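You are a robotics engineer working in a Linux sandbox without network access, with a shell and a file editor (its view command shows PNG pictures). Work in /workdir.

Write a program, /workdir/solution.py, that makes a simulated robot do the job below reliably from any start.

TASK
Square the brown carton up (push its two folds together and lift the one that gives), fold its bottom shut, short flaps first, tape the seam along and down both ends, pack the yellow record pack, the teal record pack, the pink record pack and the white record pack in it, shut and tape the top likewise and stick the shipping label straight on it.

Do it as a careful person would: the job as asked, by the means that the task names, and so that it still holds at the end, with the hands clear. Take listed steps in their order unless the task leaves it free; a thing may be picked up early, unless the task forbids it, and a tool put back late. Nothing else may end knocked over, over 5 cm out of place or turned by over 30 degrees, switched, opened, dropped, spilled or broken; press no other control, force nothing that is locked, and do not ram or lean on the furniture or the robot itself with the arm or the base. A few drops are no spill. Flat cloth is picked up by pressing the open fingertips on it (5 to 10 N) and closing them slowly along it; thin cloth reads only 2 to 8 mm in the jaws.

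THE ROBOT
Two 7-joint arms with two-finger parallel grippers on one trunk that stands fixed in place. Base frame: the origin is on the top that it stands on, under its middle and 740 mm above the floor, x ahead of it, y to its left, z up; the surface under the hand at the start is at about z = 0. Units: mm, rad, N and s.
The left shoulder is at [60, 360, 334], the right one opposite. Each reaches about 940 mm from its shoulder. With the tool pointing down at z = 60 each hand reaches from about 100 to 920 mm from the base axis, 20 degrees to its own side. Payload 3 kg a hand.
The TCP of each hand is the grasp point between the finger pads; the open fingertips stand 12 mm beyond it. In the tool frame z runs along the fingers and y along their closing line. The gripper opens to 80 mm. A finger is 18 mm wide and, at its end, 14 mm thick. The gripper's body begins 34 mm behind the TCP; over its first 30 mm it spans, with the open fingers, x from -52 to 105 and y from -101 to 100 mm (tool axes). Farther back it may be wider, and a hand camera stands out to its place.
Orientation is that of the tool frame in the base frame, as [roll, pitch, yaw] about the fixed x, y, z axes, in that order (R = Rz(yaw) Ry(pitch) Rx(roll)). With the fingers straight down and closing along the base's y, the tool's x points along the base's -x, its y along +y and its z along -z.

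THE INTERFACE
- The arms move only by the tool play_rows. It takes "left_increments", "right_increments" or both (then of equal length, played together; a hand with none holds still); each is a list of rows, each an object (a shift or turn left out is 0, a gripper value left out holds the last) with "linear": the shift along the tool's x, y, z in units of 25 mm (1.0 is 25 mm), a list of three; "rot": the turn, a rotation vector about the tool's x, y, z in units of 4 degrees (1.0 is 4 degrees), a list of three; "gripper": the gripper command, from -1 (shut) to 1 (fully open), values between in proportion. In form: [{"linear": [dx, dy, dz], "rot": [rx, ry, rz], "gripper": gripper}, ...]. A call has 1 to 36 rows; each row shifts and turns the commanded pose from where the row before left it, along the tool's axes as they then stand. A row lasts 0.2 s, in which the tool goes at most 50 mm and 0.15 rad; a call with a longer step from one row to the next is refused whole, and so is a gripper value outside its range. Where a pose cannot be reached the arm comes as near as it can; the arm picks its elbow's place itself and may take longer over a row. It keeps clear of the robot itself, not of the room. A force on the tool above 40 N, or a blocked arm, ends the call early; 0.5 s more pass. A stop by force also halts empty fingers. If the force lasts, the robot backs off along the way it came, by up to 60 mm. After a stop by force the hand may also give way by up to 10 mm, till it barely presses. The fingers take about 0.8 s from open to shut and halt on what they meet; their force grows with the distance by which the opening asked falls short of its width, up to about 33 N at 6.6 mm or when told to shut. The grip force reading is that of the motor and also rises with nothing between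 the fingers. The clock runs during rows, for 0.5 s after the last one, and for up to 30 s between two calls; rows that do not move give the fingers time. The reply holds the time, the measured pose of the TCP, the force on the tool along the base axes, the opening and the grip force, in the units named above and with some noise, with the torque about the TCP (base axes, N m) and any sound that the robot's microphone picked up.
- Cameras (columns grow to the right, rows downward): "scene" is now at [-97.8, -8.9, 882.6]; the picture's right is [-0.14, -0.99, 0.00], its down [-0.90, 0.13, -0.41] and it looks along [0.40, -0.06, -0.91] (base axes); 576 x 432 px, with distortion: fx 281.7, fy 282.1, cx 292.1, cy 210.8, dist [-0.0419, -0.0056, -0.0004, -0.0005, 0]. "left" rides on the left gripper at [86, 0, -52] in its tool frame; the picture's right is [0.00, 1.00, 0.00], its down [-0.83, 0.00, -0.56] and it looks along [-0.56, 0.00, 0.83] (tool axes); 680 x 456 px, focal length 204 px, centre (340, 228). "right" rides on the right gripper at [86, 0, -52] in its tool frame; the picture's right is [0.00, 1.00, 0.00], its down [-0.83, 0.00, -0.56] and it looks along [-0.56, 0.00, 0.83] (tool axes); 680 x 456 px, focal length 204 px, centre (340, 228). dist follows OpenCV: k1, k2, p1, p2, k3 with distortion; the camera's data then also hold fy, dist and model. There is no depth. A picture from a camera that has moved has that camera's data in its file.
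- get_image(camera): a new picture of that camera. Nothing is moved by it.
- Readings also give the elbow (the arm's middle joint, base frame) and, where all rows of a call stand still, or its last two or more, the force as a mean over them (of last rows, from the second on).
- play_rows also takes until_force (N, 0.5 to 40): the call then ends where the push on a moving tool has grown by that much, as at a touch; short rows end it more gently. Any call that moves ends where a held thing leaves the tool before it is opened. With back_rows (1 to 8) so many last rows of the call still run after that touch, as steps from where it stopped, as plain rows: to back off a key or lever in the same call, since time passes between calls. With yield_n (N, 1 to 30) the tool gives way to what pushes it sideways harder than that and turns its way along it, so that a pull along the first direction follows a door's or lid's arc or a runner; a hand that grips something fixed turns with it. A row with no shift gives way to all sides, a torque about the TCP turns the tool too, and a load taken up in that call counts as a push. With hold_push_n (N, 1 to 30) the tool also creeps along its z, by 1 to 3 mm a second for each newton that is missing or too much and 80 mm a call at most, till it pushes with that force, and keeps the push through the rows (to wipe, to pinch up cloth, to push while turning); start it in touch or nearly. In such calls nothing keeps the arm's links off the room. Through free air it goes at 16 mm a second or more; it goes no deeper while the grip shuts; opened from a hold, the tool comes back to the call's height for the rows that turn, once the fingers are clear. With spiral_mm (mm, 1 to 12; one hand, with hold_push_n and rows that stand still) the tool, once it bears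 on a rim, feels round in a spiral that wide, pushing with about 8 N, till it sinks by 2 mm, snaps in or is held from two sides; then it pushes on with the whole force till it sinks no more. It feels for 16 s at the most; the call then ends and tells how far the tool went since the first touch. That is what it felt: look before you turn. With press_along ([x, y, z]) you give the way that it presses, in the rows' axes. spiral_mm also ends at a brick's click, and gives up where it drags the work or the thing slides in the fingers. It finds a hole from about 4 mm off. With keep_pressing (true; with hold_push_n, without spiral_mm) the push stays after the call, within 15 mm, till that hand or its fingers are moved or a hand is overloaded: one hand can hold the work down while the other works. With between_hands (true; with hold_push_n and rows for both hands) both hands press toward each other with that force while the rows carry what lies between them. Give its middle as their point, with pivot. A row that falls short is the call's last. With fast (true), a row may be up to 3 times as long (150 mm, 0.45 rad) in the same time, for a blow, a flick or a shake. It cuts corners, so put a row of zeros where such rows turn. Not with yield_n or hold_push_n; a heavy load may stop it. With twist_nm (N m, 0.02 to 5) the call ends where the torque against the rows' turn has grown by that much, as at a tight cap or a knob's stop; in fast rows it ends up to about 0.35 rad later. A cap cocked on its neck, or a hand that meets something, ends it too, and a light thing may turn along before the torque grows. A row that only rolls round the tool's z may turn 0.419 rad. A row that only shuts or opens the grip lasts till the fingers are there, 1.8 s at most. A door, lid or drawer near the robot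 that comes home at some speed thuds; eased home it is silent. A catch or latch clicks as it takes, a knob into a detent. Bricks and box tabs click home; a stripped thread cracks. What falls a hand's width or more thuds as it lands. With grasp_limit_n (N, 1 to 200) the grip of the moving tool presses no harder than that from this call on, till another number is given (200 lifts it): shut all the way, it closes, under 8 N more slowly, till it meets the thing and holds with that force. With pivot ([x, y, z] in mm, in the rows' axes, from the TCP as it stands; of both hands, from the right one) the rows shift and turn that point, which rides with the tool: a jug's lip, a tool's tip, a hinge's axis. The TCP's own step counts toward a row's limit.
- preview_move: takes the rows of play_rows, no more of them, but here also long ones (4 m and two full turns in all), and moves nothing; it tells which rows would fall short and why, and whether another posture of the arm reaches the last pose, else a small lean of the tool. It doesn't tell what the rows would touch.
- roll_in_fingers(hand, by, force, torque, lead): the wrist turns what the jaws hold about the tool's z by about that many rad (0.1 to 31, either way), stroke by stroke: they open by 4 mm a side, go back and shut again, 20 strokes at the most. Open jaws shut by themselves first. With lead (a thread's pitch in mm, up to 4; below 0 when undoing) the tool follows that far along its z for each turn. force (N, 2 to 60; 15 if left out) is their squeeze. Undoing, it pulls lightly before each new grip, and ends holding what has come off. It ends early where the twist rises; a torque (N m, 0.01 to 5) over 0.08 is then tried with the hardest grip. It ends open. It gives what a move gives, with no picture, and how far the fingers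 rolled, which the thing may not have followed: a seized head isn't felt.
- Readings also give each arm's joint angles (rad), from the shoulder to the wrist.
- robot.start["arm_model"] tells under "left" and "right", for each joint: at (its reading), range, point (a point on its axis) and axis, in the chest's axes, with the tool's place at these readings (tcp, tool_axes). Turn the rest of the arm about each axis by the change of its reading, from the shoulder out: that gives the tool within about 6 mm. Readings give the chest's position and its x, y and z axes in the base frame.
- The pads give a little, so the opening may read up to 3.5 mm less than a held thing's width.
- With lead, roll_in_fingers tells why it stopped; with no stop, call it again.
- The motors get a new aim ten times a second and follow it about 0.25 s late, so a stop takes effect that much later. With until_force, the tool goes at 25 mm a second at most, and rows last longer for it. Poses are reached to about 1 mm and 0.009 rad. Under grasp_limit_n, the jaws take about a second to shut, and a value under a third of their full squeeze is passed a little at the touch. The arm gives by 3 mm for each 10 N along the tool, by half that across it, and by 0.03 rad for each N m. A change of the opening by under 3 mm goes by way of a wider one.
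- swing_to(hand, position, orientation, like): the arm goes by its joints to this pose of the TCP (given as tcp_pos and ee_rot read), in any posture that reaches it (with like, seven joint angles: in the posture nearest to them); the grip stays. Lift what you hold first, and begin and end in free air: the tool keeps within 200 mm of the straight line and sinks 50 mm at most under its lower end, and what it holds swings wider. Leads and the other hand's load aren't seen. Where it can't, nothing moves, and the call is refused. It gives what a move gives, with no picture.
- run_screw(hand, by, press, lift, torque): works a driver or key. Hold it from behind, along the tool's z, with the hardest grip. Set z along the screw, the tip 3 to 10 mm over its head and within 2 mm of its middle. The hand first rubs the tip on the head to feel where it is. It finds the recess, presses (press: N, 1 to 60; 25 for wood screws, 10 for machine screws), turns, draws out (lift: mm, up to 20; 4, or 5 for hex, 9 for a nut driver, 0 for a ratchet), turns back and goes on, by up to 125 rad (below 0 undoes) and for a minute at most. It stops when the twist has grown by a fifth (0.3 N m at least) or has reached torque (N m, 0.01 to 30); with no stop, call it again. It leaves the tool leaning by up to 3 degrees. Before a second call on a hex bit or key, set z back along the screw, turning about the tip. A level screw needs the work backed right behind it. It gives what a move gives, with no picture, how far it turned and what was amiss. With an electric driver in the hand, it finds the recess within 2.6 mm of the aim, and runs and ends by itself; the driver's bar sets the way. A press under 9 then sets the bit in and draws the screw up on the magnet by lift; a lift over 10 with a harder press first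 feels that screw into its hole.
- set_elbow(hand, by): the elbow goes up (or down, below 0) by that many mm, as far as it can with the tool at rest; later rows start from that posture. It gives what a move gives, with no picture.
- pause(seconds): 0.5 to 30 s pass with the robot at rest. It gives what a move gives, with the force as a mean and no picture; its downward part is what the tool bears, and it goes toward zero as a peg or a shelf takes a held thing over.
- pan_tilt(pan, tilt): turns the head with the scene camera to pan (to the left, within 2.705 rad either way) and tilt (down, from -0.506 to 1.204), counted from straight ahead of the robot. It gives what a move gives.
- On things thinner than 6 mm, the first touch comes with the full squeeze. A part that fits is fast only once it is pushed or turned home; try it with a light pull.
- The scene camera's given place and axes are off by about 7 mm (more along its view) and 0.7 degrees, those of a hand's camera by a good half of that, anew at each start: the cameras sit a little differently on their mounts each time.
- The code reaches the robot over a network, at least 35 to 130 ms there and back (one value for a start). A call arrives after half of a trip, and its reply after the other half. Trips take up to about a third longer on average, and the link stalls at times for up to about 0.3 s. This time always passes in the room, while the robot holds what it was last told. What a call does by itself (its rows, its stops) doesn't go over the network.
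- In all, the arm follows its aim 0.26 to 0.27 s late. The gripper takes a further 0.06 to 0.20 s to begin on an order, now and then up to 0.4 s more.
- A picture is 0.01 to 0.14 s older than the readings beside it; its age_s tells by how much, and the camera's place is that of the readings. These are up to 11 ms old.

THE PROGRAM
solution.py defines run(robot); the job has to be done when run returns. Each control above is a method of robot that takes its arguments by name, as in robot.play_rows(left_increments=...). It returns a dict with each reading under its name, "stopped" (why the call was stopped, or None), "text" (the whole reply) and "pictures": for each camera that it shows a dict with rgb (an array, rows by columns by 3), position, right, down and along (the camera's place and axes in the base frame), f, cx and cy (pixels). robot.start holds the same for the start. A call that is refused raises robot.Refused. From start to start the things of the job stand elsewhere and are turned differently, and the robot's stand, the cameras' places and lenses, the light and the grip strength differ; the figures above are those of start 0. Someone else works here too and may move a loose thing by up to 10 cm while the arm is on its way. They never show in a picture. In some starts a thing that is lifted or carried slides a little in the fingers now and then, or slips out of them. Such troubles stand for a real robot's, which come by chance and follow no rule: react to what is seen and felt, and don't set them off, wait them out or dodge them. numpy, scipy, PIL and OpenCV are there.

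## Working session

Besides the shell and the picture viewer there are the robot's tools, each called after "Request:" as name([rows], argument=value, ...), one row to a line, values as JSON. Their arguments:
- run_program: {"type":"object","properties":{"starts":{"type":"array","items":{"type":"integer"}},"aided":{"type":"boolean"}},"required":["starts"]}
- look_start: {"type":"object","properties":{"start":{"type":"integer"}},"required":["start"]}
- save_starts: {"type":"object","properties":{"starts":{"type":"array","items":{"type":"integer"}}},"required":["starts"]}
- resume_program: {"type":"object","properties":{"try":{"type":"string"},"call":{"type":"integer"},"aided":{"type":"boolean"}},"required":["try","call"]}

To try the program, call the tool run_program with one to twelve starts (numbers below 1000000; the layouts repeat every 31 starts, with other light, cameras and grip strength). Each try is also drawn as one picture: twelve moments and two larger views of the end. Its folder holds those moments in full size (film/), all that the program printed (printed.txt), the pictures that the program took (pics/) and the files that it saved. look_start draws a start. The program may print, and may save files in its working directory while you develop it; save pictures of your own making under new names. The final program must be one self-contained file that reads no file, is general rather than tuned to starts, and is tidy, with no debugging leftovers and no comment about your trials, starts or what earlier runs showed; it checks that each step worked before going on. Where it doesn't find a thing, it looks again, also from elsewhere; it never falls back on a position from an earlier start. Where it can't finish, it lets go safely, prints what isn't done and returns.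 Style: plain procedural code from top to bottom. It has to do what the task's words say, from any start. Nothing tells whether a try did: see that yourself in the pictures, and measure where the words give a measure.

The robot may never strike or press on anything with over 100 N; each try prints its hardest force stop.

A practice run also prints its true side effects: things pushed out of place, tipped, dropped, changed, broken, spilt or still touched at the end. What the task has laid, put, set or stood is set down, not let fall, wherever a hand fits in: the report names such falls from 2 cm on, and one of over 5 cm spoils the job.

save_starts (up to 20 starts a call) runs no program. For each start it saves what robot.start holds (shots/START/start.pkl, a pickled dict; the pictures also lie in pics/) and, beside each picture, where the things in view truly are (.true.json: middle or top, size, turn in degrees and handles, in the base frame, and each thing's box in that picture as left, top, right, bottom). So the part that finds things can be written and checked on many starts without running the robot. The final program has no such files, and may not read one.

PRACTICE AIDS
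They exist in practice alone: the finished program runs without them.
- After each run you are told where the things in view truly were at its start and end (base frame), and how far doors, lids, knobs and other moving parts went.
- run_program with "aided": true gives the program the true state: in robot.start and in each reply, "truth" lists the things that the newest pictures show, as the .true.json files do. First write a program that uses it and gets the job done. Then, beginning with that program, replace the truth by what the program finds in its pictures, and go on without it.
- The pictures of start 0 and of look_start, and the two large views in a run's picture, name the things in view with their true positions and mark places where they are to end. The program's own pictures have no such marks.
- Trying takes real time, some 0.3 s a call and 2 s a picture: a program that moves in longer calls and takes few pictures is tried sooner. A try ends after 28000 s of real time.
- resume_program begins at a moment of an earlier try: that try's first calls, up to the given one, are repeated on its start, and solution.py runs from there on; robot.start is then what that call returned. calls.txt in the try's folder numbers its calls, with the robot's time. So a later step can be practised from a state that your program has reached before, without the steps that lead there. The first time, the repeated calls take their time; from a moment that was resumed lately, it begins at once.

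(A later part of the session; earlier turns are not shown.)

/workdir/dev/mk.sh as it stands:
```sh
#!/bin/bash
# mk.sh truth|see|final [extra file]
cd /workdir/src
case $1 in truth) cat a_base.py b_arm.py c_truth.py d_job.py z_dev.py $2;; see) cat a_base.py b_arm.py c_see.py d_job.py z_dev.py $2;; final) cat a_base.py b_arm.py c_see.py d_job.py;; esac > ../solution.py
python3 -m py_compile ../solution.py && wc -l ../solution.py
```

```bash
cd /workdir; cat src/a_base.py src/b_arm.py
```

```text
"""Squares the carton up, tapes its bottom, packs the four record packs, tapes its top and labels it.

Lengths are in mm and angles in degrees, but joint angles in rad.  A pose is a pair (position, axes),
and a way is a list of poses.
"""
import re
from contextlib import suppress
from functools import lru_cache

import cv2
import numpy as np
from scipy.linalg import block_diag
from scipy.spatial.transform import Rotation

L, R, SCENE = 'left', 'right', 'scene'
X, Y, Z = np.eye(3)
PACKS = ('yellow', 'teal', 'pink', 'white')

STATE = {}   # the robot, its newest readings and what has been measured
AIM = {}     # hand -> its commanded pose
LOAD = {}    # hand -> balls (x, y, z, radius in the tool frame) round what it carries
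PLACES = {}  # name -> the pose in which a loose thing was last seen or left
THINGS = {}  # name -> box round a thing that the arms have to keep clear of
HEARD = []   # sounds that the microphone has picked up


class Trouble(Exception):
    """A step did not work."""


class Unseen(Trouble):
    """A thing does not show in the pictures."""


class Slipped(Trouble):
    """What a hand held has left it."""


# ---------------------------------------------------------------- geometry

def vec(*numbers):
    return np.array(numbers, float)


def unit(v):
    return v / np.linalg.norm(v, axis=-1, keepdims=True)


def length(v):
    return np.linalg.norm(v, axis=-1)


def sin(angle):
    return np.sin(np.radians(angle))


def cos(angle):
    return np.cos(np.radians(angle))


def rot(axis, angle):
    return Rotation.from_rotvec(np.multiply.outer(np.radians(angle), axis)).as_matrix()


def azimuth(v):
    return np.degrees(np.arctan2(v[1], v[0]))


def wrapped(angle, period=360):
    return (angle + period / 2) % period - period / 2


def frame(z, x):
    """Axes with this z, and with x as near to the given one as it can be."""
    z = unit(z)
    x = unit(x - z * (x @ z))
    return np.column_stack([x, np.cross(z, x), z])


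def leaning(out, lean, camera):
    """Tool axes with the fingers down, the wrist leant toward out and the hand camera on the given side."""
    return frame(-Z * cos(lean) - out * sin(lean), camera)


def touching(point, normal, axes, opening=0):
    """The pose in which the fingertips, centred on the point, just touch the plane through it."""
    depth = 9 * abs(normal @ axes[:, 0]) + (opening / 2 + 14) * abs(normal @ axes[:, 1])
    return point - 12 * axes[:, 2] + depth * normal, axes


def viewing(eye, target, up):
    """The pose that puts the hand camera at eye, looking at the target."""
    view = frame(target - eye, up)
    axes = view @ rot(Y, 34.3)
    return eye - axes @ vec(86, 0, -52), axes


def holding(origin, axes, grip):
    """The grip, which is a pose in the frame of a thing, in the base frame."""
    return origin + axes @ grip[0], axes @ grip[1]


def box(centre, size, axes=np.eye(3)):
    return dict(centre=vec(*centre), half=vec(*size) / 2, axes=axes)


def gap(centres, radii, block):
    """Distances from balls to a box."""
    d = np.abs((centres - block['centre']) @ block['axes']) - block['half']
    return length(np.maximum(d, 0)) + np.minimum(d.max(-1), 0) - radii


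def apart(centres, radii, centres2, radii2):
    """The least distance between two sets of balls."""
    return (length(centres[..., :, None, :] - centres2[..., None, :, :]) - radii[:, None] - radii2).min((-1, -2))


def between(a, b, count):
    """So many poses, evenly spaced after a and ending with b."""
    turn = Rotation.from_matrix(a[1].T @ b[1]).as_rotvec()
    shares = np.arange(1, count + 1)[:, None] / count
    return list(zip(a[0] + shares * (b[0] - a[0]), a[1] @ Rotation.from_rotvec(shares * turn).as_matrix()))


def steps(a, b, stride, turn):
    """How many steps of at most stride mm and turn rad lead from pose a to pose b."""
    need = max(length(b[0] - a[0]) / stride, Rotation.from_matrix(a[1].T @ b[1]).magnitude() / turn)
    return max(1, int(np.ceil(need - 1e-6)))


def in_step(ways, stride=24, turn=0.11):
    """The hands' ways cut into short steps that they take together."""
    fine = {hand: way[:1] for hand, way in ways.items()}
    for poses in list(zip(*ways.values()))[1:]:
        count = max(steps(fine[hand][-1], pose, stride, turn) for hand, pose in zip(ways, poses))
        for hand, pose in zip(ways, poses):
            fine[hand] += between(fine[hand][-1], pose, count)
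    return fine


def both(poses):
    """A way for each hand, from a list of {hand: pose}."""
    return {hand: [pose[hand] for pose in poses] for hand in (L, R)}


def script(moves):
    """One way for each hand from a row of moves; a hand that a move leaves out holds still."""
    ways = {L: [], R: []}
    for move in moves:
        count = len(next(iter(move.values())))
        for hand in ways:
            ways[hand] += move.get(hand, ways[hand][-1:] * count)
    return ways


# ---------------------------------------------------------------- readings and straight moves

def other(hand):
    return L if hand == R else R


def measured(hand):
    now = STATE['readings']
    return vec(*now[hand + '_tcp_pos']), Rotation.from_euler('xyz', now[hand + '_ee_rot']).as_matrix()


def force(hand):
    now = STATE['readings']
    return vec(*now.get(hand + '_mean force', now[hand + '_ft_force']))


def width(hand):
    return STATE['readings'][hand + '_width']


def joints(hand):
    return vec(*STATE['readings'][hand + '_joint angles'])


def command(name, **arguments):
    """Calls a control that moves the robot, and tells why it was stopped ('' if it was not)."""
    reply = STATE['readings'] = getattr(STATE['robot'], name)(**arguments)
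    HEARD.extend(re.findall(r'\w+', reply.get('heard') or ''))
    stopped = reply['stopped'] or ''
    if stopped:
        AIM.update({hand: measured(hand) for hand in (L, R)})
    if LOAD and 'left the tool' in stopped:
        STATE.pop('held', None)
        LOAD.clear()
        raise Slipped('it slipped out of the fingers')
    return stopped


def rows(way, opening):
    result = []
    for (p, axes), (p2, axes2) in zip(way, way[1:]):
        turn = np.degrees(Rotation.from_matrix(axes.T @ axes2).as_rotvec())
        result.append({'linear': ((p2 - p) @ axes / 25).tolist(), 'rot': (turn / 4).tolist()})
        if opening is not None:
            result[-1]['gripper'] = opening / 40 - 1
    return result


def play(ways, grips=None, stride=45, turn=0.14, rest=0, retries=0, **options):
    """Moves the hands together along their ways, and then holds still for rest rows.

    After a stop by force it creeps on past that place, so many times.
    """
    ways = in_step({hand: [AIM[hand]] + way + way[-1:] * rest for hand, way in ways.items()}, stride, turn)
    count = len(next(iter(ways.values())))
    for first in range(0, count - 1, 36):
        before = dict(AIM)
        part = {hand: way[first:first + 37] for hand, way in ways.items()}
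        increments = {hand + '_increments': rows(way, (grips or {}).get(hand)) for hand, way in part.items()}
        stopped = command('play_rows', **increments, **options)
        if stopped and retries:
            row = re.search(r'row (\d+)', stopped)
            onward = min(first + (int(row[1]) - 1 if row else 36), count - 1)
            remaining = {hand: ways.get(hand, [before[hand]] * count)[onward:] for hand in (L, R)}
            play({hand: way[:3] for hand, way in remaining.items()}, grips, 1.5, turn, 0, retries - 1)
            return play({hand: way[3:] or way[-1:] for hand, way in remaining.items()},
                        grips, stride, turn, rest, retries - 1)
        if stopped:
            raise Trouble(stopped)
        for hand, way in part.items():
            AIM[hand] = (measured(hand)[0], way[-1][1]) if 'hold_push_n' in options else way[-1]
        for hand, way in part.items():
            if any(key.startswith(hand + ' hand out of reach') for key in STATE['readings']):
                AIM[hand] = measured(hand)
                if steps(AIM[hand], way[-1], 12, 0.08) > 1:
                    raise Trouble('a pose is out of reach')


def go(hand, *poses, grip=None, **options):
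    play({hand: list(poses) or [AIM[hand]]}, {hand: grip}, **options)


def moved(pose, shift):
    return pose[0] + shift, pose[1]


def shift(hand, by, **options):
    go(hand, moved(AIM[hand], by), **options)


def feel(shifts, newtons, stride=1.5):
    """Shifts the hands slowly until they meet something, and tells whether they did."""
    start = dict(AIM)
    ways = in_step({hand: [start[hand], moved(start[hand], by)] for hand, by in shifts.items()}, stride)
    stopped = command('play_rows', until_force=newtons,
                      **{hand + '_increments': rows(way, None) for hand, way in ways.items()})
    for hand, by in shifts.items():
        if not stopped:
            AIM[hand] = ways[hand][-1]
        elif "row's line" in stopped:
            AIM[hand] = moved(start[hand], unit(by) * ((measured(hand)[0] - start[hand][0]) @ unit(by)))
    return bool(stopped)


def bear_down(hand, newtons, weight=0):
    """Raises or lowers the hand till it presses down with about that force, and tells by how much it did."""
    start = AIM[hand][0]
    for leeway in np.linspace(1.5, 3.5, 9):
        excess = force(hand)[2] + weight - newtons
        if abs(excess) < leeway:
            return AIM[hand][0] - start
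        shift(hand, Z * np.clip(excess / 3, -2.5, 2.5), stride=1.3, rest=3, retries=1)
    raise Trouble('the carton is not where the hand should press on it')


def slide(hand, pose, newtons, stride):
    """Slides the fingertips, pressed down with that force, to the pose's place on what they touch."""
    for _ in range(4):
        height = AIM[hand][0][2] + (AIM[hand][1] - pose[1])[2] @ vec(9 * np.sign(-pose[1][2, 0]), 0, 12)
        try:
            return go(hand, (vec(*pose[0][:2], height), pose[1]), stride=stride, turn=0.05, rest=2,
                      hold_push_n=newtons, press_along=unit(-(AIM[hand][1] + pose[1])[2]).tolist())
        except Trouble:
            continue
    raise Trouble('the fingertips do not slide on')


def settle(*hands):
    """Takes out what is left between the commanded poses and the measured ones."""
    ways = {hand: [AIM[hand]] for hand in hands}
    AIM.update({hand: measured(hand) for hand in hands})
    play(ways)


# ---------------------------------------------------------------- the arms: postures and swings

LOWEST = vec(-2.862, -1.728, -2.862, 0.105, -2.862, -0.576, -3.648)
HIGHEST = vec(2.862, 1.728, 2.862, 3.037, 2.862, 3.124, 2.077)
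EASY = vec(0, 0, 0, 2.3, 0, 1.2, -0.8)
ASIDE = {L: vec(-2.1, 0.25, 0.7, 1.9, -0.2, 1.1, -0.6), R: vec(0.15, -0.3, -1.6, 2.1, -0.3, 1.1, -0.6)}
SHOULDER = {L: vec(60, 360, 334), R: vec(60, -360, 334)}
SIGN = {L: -1, R: 1}
UPPER_ARM, FOREARM, WRIST = vec(82.5, 0, 316), vec(-82.5, 0, 384), vec(-88, 0, 207)
FIXED = [box((0, 0, 450), (50, 50, 900)), box((0, 0, 25), (110, 110, 50)), box((0, 0, 75), (190, 46, 30)),
         box((300, -150, -20), (900, 1600, 40))]  # the head's post, its foot, its bracket and the table


def ball_rows(*strings):
    """Balls (link, x, y, z, radius) from strings of them (link, first centre, last centre, radius, count)."""
    return np.array([(link, *centre, radius) for link, first, last, radius, count in strings
                     for centre in np.linspace(first, last, count)])


BODY = ball_rows(
    (6, (0, 47, 3), (0, 56, -30), 9, 3), (6, (0, -47, 3), (0, -56, -30), 9, 3),
    (6, (0, -82, -54), (0, 82, -54), 21, 7), (6, (0, -80, -90), (0, 80, -90), 22, 5), (6, (0, 0, -85), 0, 32, 1),
    (6, (-36, 0, -65), 0, 21, 1), (6, (93, 0, -66), 0, 20, 1), (6, (60, 0, -87), 0, 8, 1),
    (6, (-45, 45, -138), 0, 24, 1), (6, (0, 0, -135), (0, 0, -255), 46, 4),
    (4, (0, -5, 0), (0, 75, 0), 50, 3), (4, (0, 85, -50), (0, 60, -160), 32, 3),
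    (4, (0, 0, -200), (0, 0, -310), 56, 3), (3, (0, -55, 0), (0, 55, 0), 58, 3),
    (2, (0, 0, 250), (0, 0, 90), 58, 3), (0, (0, -65, 0), (0, 65, 0), 60, 3), (0, (0, 0, -100), (0, 0, -300), 62, 4))
AT_PALM, AT_WRIST, AT_FOREARM, AT_UPPER_ARM, AT_SHOULDER, AT_BASE = 6, 27, 30, 39, 42, 45  # where parts begin in BODY


def about_z(angle):
    c, s, o = np.cos(angle), np.sin(angle), np.zeros_like(angle)
    return np.stack([c, -s, o, s, c, o, o, o, o + 1], -1).reshape(np.shape(angle) + (3, 3))


def about_y(angle):
    c, s, o = np.cos(angle), np.sin(angle), np.zeros_like(angle)
    return np.stack([c, o, s, o, o + 1, o, -s, o, c], -1).reshape(np.shape(angle) + (3, 3))


def links(hand, q):
    """Origins and axes of the seven links in the postures q; the last link is the tool."""
    axes = [np.eye(3)]
    for k in range(7):
        axes.append(axes[-1] @ (about_y(q[..., k]) if k % 2 else about_z(SIGN[hand] * q[..., k])))
    elbow = SHOULDER[hand] + axes[3] @ UPPER_ARM
    wrist = elbow + axes[4] @ FOREARM
    shoulder = np.broadcast_to(SHOULDER[hand], elbow.shape)
    origins = [shoulder, shoulder, shoulder, elbow, wrist, wrist, wrist + axes[6] @ WRIST]
    return np.stack(origins, -2), np.stack(axes[1:], -3)


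def tool(hand, q):
    origins, axes = links(hand, q)
    return origins[..., 6, :], axes[..., 6, :, :]


def balls(hand, q, body=BODY):
    origins, axes = links(hand, q)
    k = body[:, 0].astype(int)
    return origins[..., k, :] + (axes[..., k, :, :] @ body[:, 1:4, None])[..., 0], body[:, 4]


def postures(hand, pose):
    """Postures, all somewhat different, that put the tool in this pose."""
    q7 = np.linspace(LOWEST[6], HIGHEST[6], 230)
    flange = pose[1] @ about_z(-SIGN[hand] * q7)
    back = np.einsum('nji,nj->ni', flange, SHOULDER[hand] - pose[0] + flange @ WRIST)
    a, b = length(UPPER_ARM), length(FOREARM)
    found = []
    with np.errstate(invalid='ignore'):
        q4 = np.arccos((length(back) ** 2 - a * a - b * b) / (2 * a * b)) + np.arccos(UPPER_ARM @ FOREARM / (a * b))
        folded = -FOREARM - about_y(-q4) @ UPPER_ARM
        for wrist_side in (1, -1):
            q6 = wrist_side * np.arccos(folded[:, 2] / length(back[:, ::2])) - np.arctan2(back[:, 0], back[:, 2])
            q6 = wrapped(q6 - 1.3, 2 * np.pi) + 1.3
            turned = np.einsum('nij,nj->ni', about_y(q6), back)
            q5 = wrapped(np.arctan2(0, folded[:, 0]) - np.arctan2(turned[:, 1], turned[:, 0]), 2 * np.pi)
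            upper = flange @ about_y(-q6) @ about_z(-q5) @ about_y(-q4)
            for side in (1, -1):
                q1 = np.arctan2(side * upper[:, 1, 2], side * upper[:, 0, 2])
                q2 = side * np.arccos(np.clip(upper[:, 2, 2], -1, 1))
                q3 = np.arctan2(side * upper[:, 2, 1], -side * upper[:, 2, 0])
                found.append(np.stack([SIGN[hand] * q1, q2, SIGN[hand] * q3, q4, SIGN[hand] * q5, q6, q7], 1))
    found = np.vstack(found)
    kept = np.empty((0, 7))
    for q in found[((found > LOWEST + 0.02) & (found < HIGHEST - 0.02)).all(1)]:
        if (np.abs(kept - q).max(1) > 0.12).all():
            kept = np.vstack([kept, q])
    return kept


def trace(hand, starts, way):
    """The postures (step, start, joint) through which the arm follows the way, moving its joints the least."""
    result = [np.atleast_2d(starts)]
    for p, wanted in in_step({hand: way}, 25, 0.12)[hand][1:]:
        q = result[-1]
        for _ in range(3):
            origins, axes = links(hand, q)
            spins = np.where(np.arange(7)[:, None] % 2, axes[..., 1], SIGN[hand] * axes[..., 2])
            jacobian = np.concatenate([np.cross(spins, origins[:, 6:] - origins) / 1000, spins], -1)
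            error = np.hstack([(p - origins[:, 6]) / 1000, np.cross(axes[:, 6], wanted, axis=-2).sum(-1) / 2])
            normal = jacobian.swapaxes(1, 2) @ jacobian + 1e-5 * np.eye(6)
            q = q + (jacobian @ np.linalg.solve(normal, error[..., None]))[..., 0]
        result.append(q)
    return np.array(result)


def room():
    return FIXED + list(THINGS.values())


def strain(hand, traced, work=(), alone=False):
    """For each start of a trace, how near it comes to joint limits and to things (1 is about touching).

    The hand and wrist may enter the boxes in work.  If alone, the other arm counts only with its base.
    """
    slack = np.minimum(traced - LOWEST, HIGHEST - traced).min((0, 2)).clip(-1)
    slack[np.abs(np.diff(traced, axis=0, prepend=traced[:1])).max((0, 2)) > 0.5] = -1
    beside = slack.clip(-0.2) + np.abs(traced[0] - traced[0, :, None]).max(-1)  # the arm may take a neighbour's course
    slack = np.minimum(slack, beside.min(1))
    c, r = balls(hand, traced)
    c2, r2 = balls(other(hand), joints(other(hand)), BODY[AT_BASE if alone else AT_PALM:])

    def nearest(first, last, blocks):
        return [gap(c[..., first:last, :], r[first:last], block).min((0, 2)) for block in blocks]

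    def from_mate(first, last):
        return [apart(c[..., first:last, :], r[first:last], c2, r2).min(0)]

    palm = np.min(nearest(AT_PALM, AT_WRIST, room()) + from_mate(AT_PALM, AT_WRIST), 0)
    arm = np.min(nearest(AT_WRIST, AT_BASE, room()) + from_mate(AT_WRIST, AT_BASE)
                 + nearest(AT_FOREARM + 3, AT_BASE, work), 0)
    own = apart(c[..., :AT_FOREARM, :], r[:AT_FOREARM], c[..., AT_UPPER_ARM:, :], r[AT_UPPER_ARM:]).min(0)
    inward = (SIGN[hand] * (links(hand, traced)[0][..., 3, 1] - SHOULDER[hand][1])).max(0)
    stretch = 0.55 - traced[..., 3].min(0).clip(0)
    return (np.exp(-palm / 3) + np.exp(-slack / 0.04) + np.exp(-arm / 12) + np.exp(-own / 12) + np.exp(stretch / 0.08)
            + ((inward - 60).clip(0) / 400) ** 2 + 0.03 * length(traced[0] - EASY))


def ranked(hand, way, work=(), alone=False):
    """(strain, posture) for the postures in which the way can be begun, the best one first."""
    starts = postures(hand, way[0])
    if not len(starts):
        return [(np.inf, None)]
    costs = strain(hand, trace(hand, starts, way), work, alone)
    costs += (0.1 if hand in LOAD else 0.02) * length(starts - joints(hand))
    slant = np.abs(starts[:, 1])  # with the upper arm upright or low, a swing leaves the posture to chance
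    costs += 0.2 * (slant < 0.15) + 0.1 * (slant - 0.9).clip(0)
    return [(costs[k], starts[k]) for k in np.argsort(costs)]


def clearance(hand, q, blocks):
    """How much room the arm and its load have in the postures q."""
    load = np.insert(LOAD.get(hand, np.empty((0, 4))), 0, 6, axis=1)
    c, r = balls(hand, q, np.vstack([load, BODY]))
    near, far, end = (len(load) + k for k in (AT_FOREARM, AT_UPPER_ARM, AT_SHOULDER))
    gaps = [gap(c[..., :end, :], r[:end], block).min(-1) for block in blocks]
    gaps.append(apart(c[..., :end, :], r[:end], *balls(other(hand), joints(other(hand)))) - 30)
    gaps.append(apart(c[..., :near, :], r[:near], c[..., far:, :], r[far:]) - 15)
    return np.min(gaps + [100 * q[..., 3] - 40], 0)


def detour(hand, before, tries, after, blocks):
    """For each of the postures tried, how bad it is to pass through it between two others.

    A load might fall, so its way should be short and low.  A swing may miss an awkward posture.
    """
    q = np.vstack([np.linspace(before, tries, 5), np.linspace(tries, after, 5)])
    p, axes = tool(hand, q)
    p = p + axes @ LOAD.get(hand, np.zeros((1, 4)))[:, :3].mean(0)
    way = (length(np.diff(p, axis=0)) * (1 + p[1:, :, 2] / 300)).sum(0) * (1 if hand in LOAD else 0.4)
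    awkward = ((0.45 - np.minimum(tries - LOWEST, HIGHEST - tries)).clip(0) ** 2).sum(1) * 10
    awkward += (np.abs(tries[:, 1]) - 0.7).clip(0) + np.exp(-clearance(hand, tries, blocks) / 40)
    return way + 80 * (length(tries - before) ** 2 + length(tries - after) ** 2) + 500 * awkward


def route(hand, goal, blocks, seed):
    """Postures from the present one to the goal, with free straight moves of the joints between them."""
    start = joints(hand)
    ends = clearance(hand, np.array([start, goal]), blocks) - 3
    random = np.random.default_rng(seed)

    def reach(a, b):
        q = np.linspace(a, b, int(np.abs(b - a).max() / 0.07) + 2)
        need = np.minimum(ends[0] + 25 * length(q - start), ends[1] + 25 * length(q - goal)).clip(max=35)
        for k in range(0, len(q), 12):
            tight = clearance(hand, q[k:k + 12], blocks) < need[k:k + 12]
            if tight.any():
                return q[:k + np.argmax(tight)], False
        return q, True

    def shortened(path):
        short = [start]
        while len(path) > 1:
            path = path[next(k for k in range(len(path) - 1, 0, -1) if k == 1 or reach(path[0], path[k])[1]):]
            short.append(path[0])
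        return short

    def grow(tree, q):
        branch = min(tree, key=lambda path: np.sum((path[-1] - q) ** 2))
        free, arrived = reach(branch[-1], q)
        tree += [branch + [k] for k in (free if arrived else free[:-2])[:0:-8][::-1]]
        return arrived

    def eased(path):
        path = [start] + [q for a, b in zip(path, path[1:])
                          for q in np.linspace(a, b, int(length(b - a) / 1.6) + 2)[1:]]
        for scatter in np.linspace(0.25, 0.05, 16 if hand in LOAD else 6):
            for k in range(1, len(path) - 1):
                before, now, after = path[k - 1:k + 2]
                tries = np.vstack([now, random.normal(now, scatter, (80, 7))])
                path[k] = next((tries[n] for n in np.argsort(detour(hand, before, tries, after, blocks))[:5]
                                if n == 0 or reach(tries[n], before)[1] and reach(tries[n], after)[1]), now)
        return path

    if reach(start, goal)[1]:
        return eased([start, goal])
    trees, found = [[[start]], [[goal]]], []
    for k in range(500):
        scatter = random.normal(0, min(0.3 + k / 60, 1.1), 7)
        grow(trees[k % 2], np.clip(start + (goal - start) * random.uniform() + scatter, LOWEST + 0.2, HIGHEST - 0.2))
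        if grow(trees[1 - k % 2], trees[k % 2][-1][-1]):
            found.append(shortened(trees[0][-1] + trees[1][-1][-2::-1]))
            trees = [[[start]], [[goal]]]
        if found and k + 10 * len(found) > 50:
            break
    if not found:
        raise Trouble('there is no free way for the %s arm' % hand)
    return eased(min(found, key=lambda path: length(np.diff(path, axis=0)).sum()))


def legs(hand, a, b):
    """The move from posture a to b, cut into swings in which the tool keeps near to a straight line."""
    p = tool(hand, np.linspace(a, b, 20))[0]
    if length(p - np.linspace(p[0], p[-1], 20)).max() < 160 and p[:, 2].min() > min(p[0, 2], p[-1, 2]) - 35:
        return [b]
    return legs(hand, a, (a + b) / 2) + legs(hand, (a + b) / 2, b)


def swing(hand, q, blocks, halvings=2):
    """Swings the arm into a posture and tells whether it got there.  A refused swing is halved, or done by rows."""
    pose = tool(hand, q)
    try:
        stopped = command('swing_to', hand=hand, position=pose[0].tolist(), like=q.tolist(),
                          orientation=Rotation.from_matrix(pose[1]).as_euler('xyz').tolist())
    except STATE['robot'].Refused:
        way = list(zip(*tool(hand, np.linspace(joints(hand), q, 6))))
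        traced = trace(hand, joints(hand), way)[:, 0]
        free = clearance(hand, traced, blocks)
        within = np.all((traced > LOWEST + 0.02) & (traced < HIGHEST - 0.02))
        if not (within and np.abs(traced[-1] - q).max() < 0.25 and free.min() > min(25, free[0] - 5, free[-1] - 5)):
            halves = (joints(hand) + q) / 2, q
            return halvings > 0 and all(swing(hand, half, blocks, halvings - 1) for half in halves)
        go(hand, *way[1:], stride=30, turn=0.1)
    else:
        if stopped:
            raise Trouble(stopped)
        AIM[hand] = pose if steps(pose, measured(hand), 6, 0.04) == 1 else measured(hand)
    return np.abs(joints(hand) - q).max() < 0.3


def travel(hand, goal, work=()):
    """Takes the arm to a posture, round everything that is in the way."""
    blocks = room() + list(work)
    if np.abs(joints(hand) - goal).max() < 0.02:
        return
    for seed in range(3):
        path = route(hand, goal, blocks, seed)
        if all(swing(hand, q, blocks) for a, b in zip(path, path[1:]) for q in legs(hand, a, b)):
            return
    raise Trouble('the %s arm does not get into its posture' % hand)


def take_best(options, work):
    """Travels to the best of the options (strain, {hand: posture}, result) that can be reached; gives its result."""
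    failed = []
    for cost, goals, result in sorted(options, key=lambda option: option[0]):
        if cost > 4 or len(failed) > 2:
            break
        if any(np.abs(goals[hand] - q).max() < 0.6 for hand, q in failed):
            continue
        try:
            for hand in sorted(goals, key=lambda hand: clearance(hand, goals[hand], []) < 10):
                travel(hand, goals[hand], work)
            return result
        except Slipped:
            raise
        except Trouble:
            failed.append((hand, goals[hand]))
    raise Trouble('no posture of the arms reaches there')


def hop(hand, *ways, work=(), alone=False):
    """Takes the arm to the beginning of the way that it can follow best, and tells which one that is."""
    return take_best([(cost, {hand: q}, k) for k, way in enumerate(ways)
                      for cost, q in ranked(hand, way, work, alone)], work)


def hop_both(ways, work=()):
    """Takes both arms to the beginnings of their ways, in postures in which they keep clear of each other."""
    ways = in_step(ways)
    starts, costs, bodies = {}, {}, {}
    for hand in (L, R):
        good = ranked(hand, ways[hand], work, alone=True)
        if good[0][1] is None:
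            raise Trouble('the %s arm does not reach there' % hand)
        good = good[:max(4, sum(cost < good[0][0] + 0.3 for cost, _ in good))]
        costs[hand], starts[hand] = zip(*good[::len(good) // 20 + 1])
        bodies[hand] = balls(hand, trace(hand, np.array(starts[hand]), ways[hand])[::2], BODY[AT_PALM:AT_SHOULDER])
    options = []
    for a, left in enumerate(starts[L]):
        gaps = apart(bodies[L][0][:, a, None], bodies[L][1], *bodies[R]).min(0)
        options += [(costs[L][a] + costs[R][b] + np.exp(-gaps[b] / 10), {L: left, R: right}, None)
                    for b, right in enumerate(starts[R])]
    take_best(options, work)
```

```bash
cd /workdir/dev; cat all.sh; ./mk.sh see; cat ../src/z_dev.py | head -80
```

```text
#!/bin/bash
# all.sh a-b [starts]: offline check of job steps a..b (0 survey,1-4 park,5 square,6 stand,7 seal,8 gun,9 turn,10 splay,11-18 stow+check,19 seal,20 gun,21 label,22 check)
cd /workdir/dev; export OMP_NUM_THREADS=1; r=$1; shift; S=(${@:-$(seq 0 25)}); h=$((${#S[@]}/2))
python3 off2.py $r ${S[@]:0:$h} > /tmp/o1.txt 2>&1 & python3 off2.py $r ${S[@]:$h} > /tmp/o2.txt 2>&1; wait; cat /tmp/o1.txt /tmp/o2.txt | cut -c1-260
2160 ../solution.py


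import sys, pickle, traceback, time
np.set_printoptions(precision=1, suppress=True, linewidth=200)
DEV = dict(n=0, truth={}, fresh={}, was={})
def log(*a):
    with open('log.txt', 'a') as f: print(*a, file=f)
def where():
    out = []; f = sys._getframe(1)
    while f:
        n = f.f_code.co_name
        if f.f_globals.get('DEV') is DEV and n not in ('where', 'command', 'play', 'go', 'shift', 'run', 'look', 'dev_look', 'swing', 'take_best', 'travel', '<genexpr>', '<listcomp>', '<module>', 'part', 'seal', 'stayed'):
            out.append(n + ('.' + f.f_locals['name'] if isinstance(f.f_locals.get('name'), str) and n in ('shut', 'park', 'stow') else ''))
        f = f.f_back
    return '/'.join(out[::-1])
def keep(r):
    DEV['n'] += 1; DEV['fresh'] = {t['name']: t for t in r.get('truth', [])}; DEV['truth'].update(DEV['fresh']); out = []
    for n, t in sorted(DEV['fresh'].items()):
        if 'now' in t:
            if abs(t['now'] - DEV['was'].get(n, 0)) > 2.5: DEV['was'][n] = t['now']; out.append('%s=%.0f' % (''.join(w[0] for w in n.split()[2:]).replace('tf', 'T').replace('bf', 'B'), t['now']))
        elif n in ('brown carton inside', 'leaflet', 'label feeder') or n.split()[0] in THINGS or n.split()[-1] in THINGS:
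            c = vec(*t.get('centre', t.get('top')), 2 * t['yaw'])
            if np.abs(c - DEV['was'].setdefault(n, c)).max() > 3: DEV['was'][n] = c; out.append('%s(%d,%d,%d y%d)' % ('box' if 'carton' in n else n.split()[0].upper(), *c[:3], t['yaw']))
    return ' '.join(out)
def true_upright(T, z):
    s = 1 if z < 250 else -1; A = []; B = []
    for side, o, d in (('front', s, 91.5), ('back', -s, 91.5), ('left', 1j, 107), ('right', -1j, 107)):
        for part in (' wall', ' top flap', ' bottom flap'):
            t = T.get(('brown carton ' + side + part).replace(' front wall', ''))
            if t: A.append(o * (d - (0 if part == ' wall' else 45 * sin(t['now'])))); B.append(complex(*t['centre'][:2]))
    A, B = np.array(A), np.array(B)
    if len(A) < 2 or A.std() < 35: return
    w = np.sum((B - B.mean()) * (A - A.mean()).conj()); w /= abs(w); c = B.mean() - w * A.mean(); u = -1j * w
    return vec(c.real, c.imag, z), vec(u.real, u.imag, 0)
def dev_look(c):
    r = STATE['robot'].get_image(camera=c); s = keep(r); pic = r['pictures'][c]
    if s: log('#%d look' % DEV['n'], s)
    pickle.dump(dict(cam=c, tag=where(), pic=dict(pic, rgb=cv2.imencode('.png', pic['rgb'])[1]), truth=DEV['fresh'], known=DEV['truth'], things=THINGS, places=PLACES, mounts=MOUNTS, load=LOAD, aim=AIM, state={k: v for k, v in STATE.items() if k not in ('robot', 'readings')}, r={k: v for k, v in STATE['readings'].items() if k not in ('pictures', 'truth')}), open('rec_%03d.pkl' % DEV['n'], 'wb'))
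    return prepared(c, pic)
if '_t' not in globals():
    def look(*cameras): return [dev_look(c) for c in cameras]
    _locate, _share_of = locate, share_of
    def locate(name, *a, **k):
        b = _locate(name, *a, **k); log('    see#%d' % DEV['n'], name, b['pose'][0][:2].round(), '%.0f' % azimuth(b['pose'][1][:, 0]), 'sh%.0f' % (100 * b['share']), b['values'].round()); return b
    def share_of(c, *a):
        v = _share_of(c, *a); log('    share#%d' % DEV['n'], c, '%.2f' % v); return 1 if DEV.get('lenient') else v
KNOWN = ['stops so far', 'stopped', 'text', 'time_s', 'chest position', 'chest axes', 'head pan, tilt', 'truth', 'pictures'] + [h + k for h in (L, R) for k in ('_tcp_pos', '_ee_rot', '_ft_force', '_wrist_torque', '_width', '_grasp_force', '_joint angles', '_elbow', '_mean force')]
_command = command
def command(name, **a):
    sw = name == 'swing_to' and [where(), a['hand'], joints(a['hand']).tolist(), np.round(a['like'], 3).tolist(), joints(other(a['hand'])).tolist(), STATE['readings']['time_s'] + time.process_time() - DEV.get('cpu', 0)]
    try: return _command(name, **a)
    except STATE['robot'].Refused as e: log('  REFUSED', where(), e); a = None; raise
    finally:
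        DEV['cpu'] = time.process_time()
        if sw:
            with open('swings.txt', 'a') as f: f.write(repr(sw + [STATE['readings']['time_s'], a and joints(sw[1]).tolist()]) + '\n')
        if a:
            r = STATE['readings']; s = keep(r)
            hs = [h for h in (L, R) if h + '_increments' in a]
            extra = {k[:70]: str(r[k])[:40] for k in r if k not in KNOWN and 'allow' not in k and not k.startswith('stopped')}
            stop = r['stopped'] and ('touch' if "row's line" in r['stopped'] else 'STOP ' + r['stopped'][:110])
            if name == 'swing_to' and np.abs(joints(a['hand']) - a['like']).max() > .25: extra['MISSED'] = (joints(a['hand']) - a['like']).round(1).tolist()
            if hs or extra or stop or s:
                log('#%d %d %s' % (DEV['n'], r['time_s'], where()), *['%s(%.0f,%.0f,%.0f) F(%d,%d,%d) w%.0f' % (h[0], *measured(h)[0], *force(h).round(), width(h)) for h in hs], s, stop or '', extra or '')
_take_best = take_best
def take_best(options, work):
    c = min(o[0] for o in options)
    if c > .5: log('  COST %.2f' % c, where())
    return _take_best(options, work)
_run = run
def print(*a, file=None, _p=print):
    _p(*a, file=file)
    if not file: log('PRINT', *a)
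def run(robot):
    keep(robot.start); DEV['n'] = 0
    try: _run(robot)
    except Exception: log(traceback.format_exc()[-900:])
    look(SCENE); log('END cpu %.0f' % time.process_time())
```

```bash
cd /workdir/dev; nohup ./all.sh 0-24 > /tmp/all.txt 2>&1 &
echo started
```

```text
started
```

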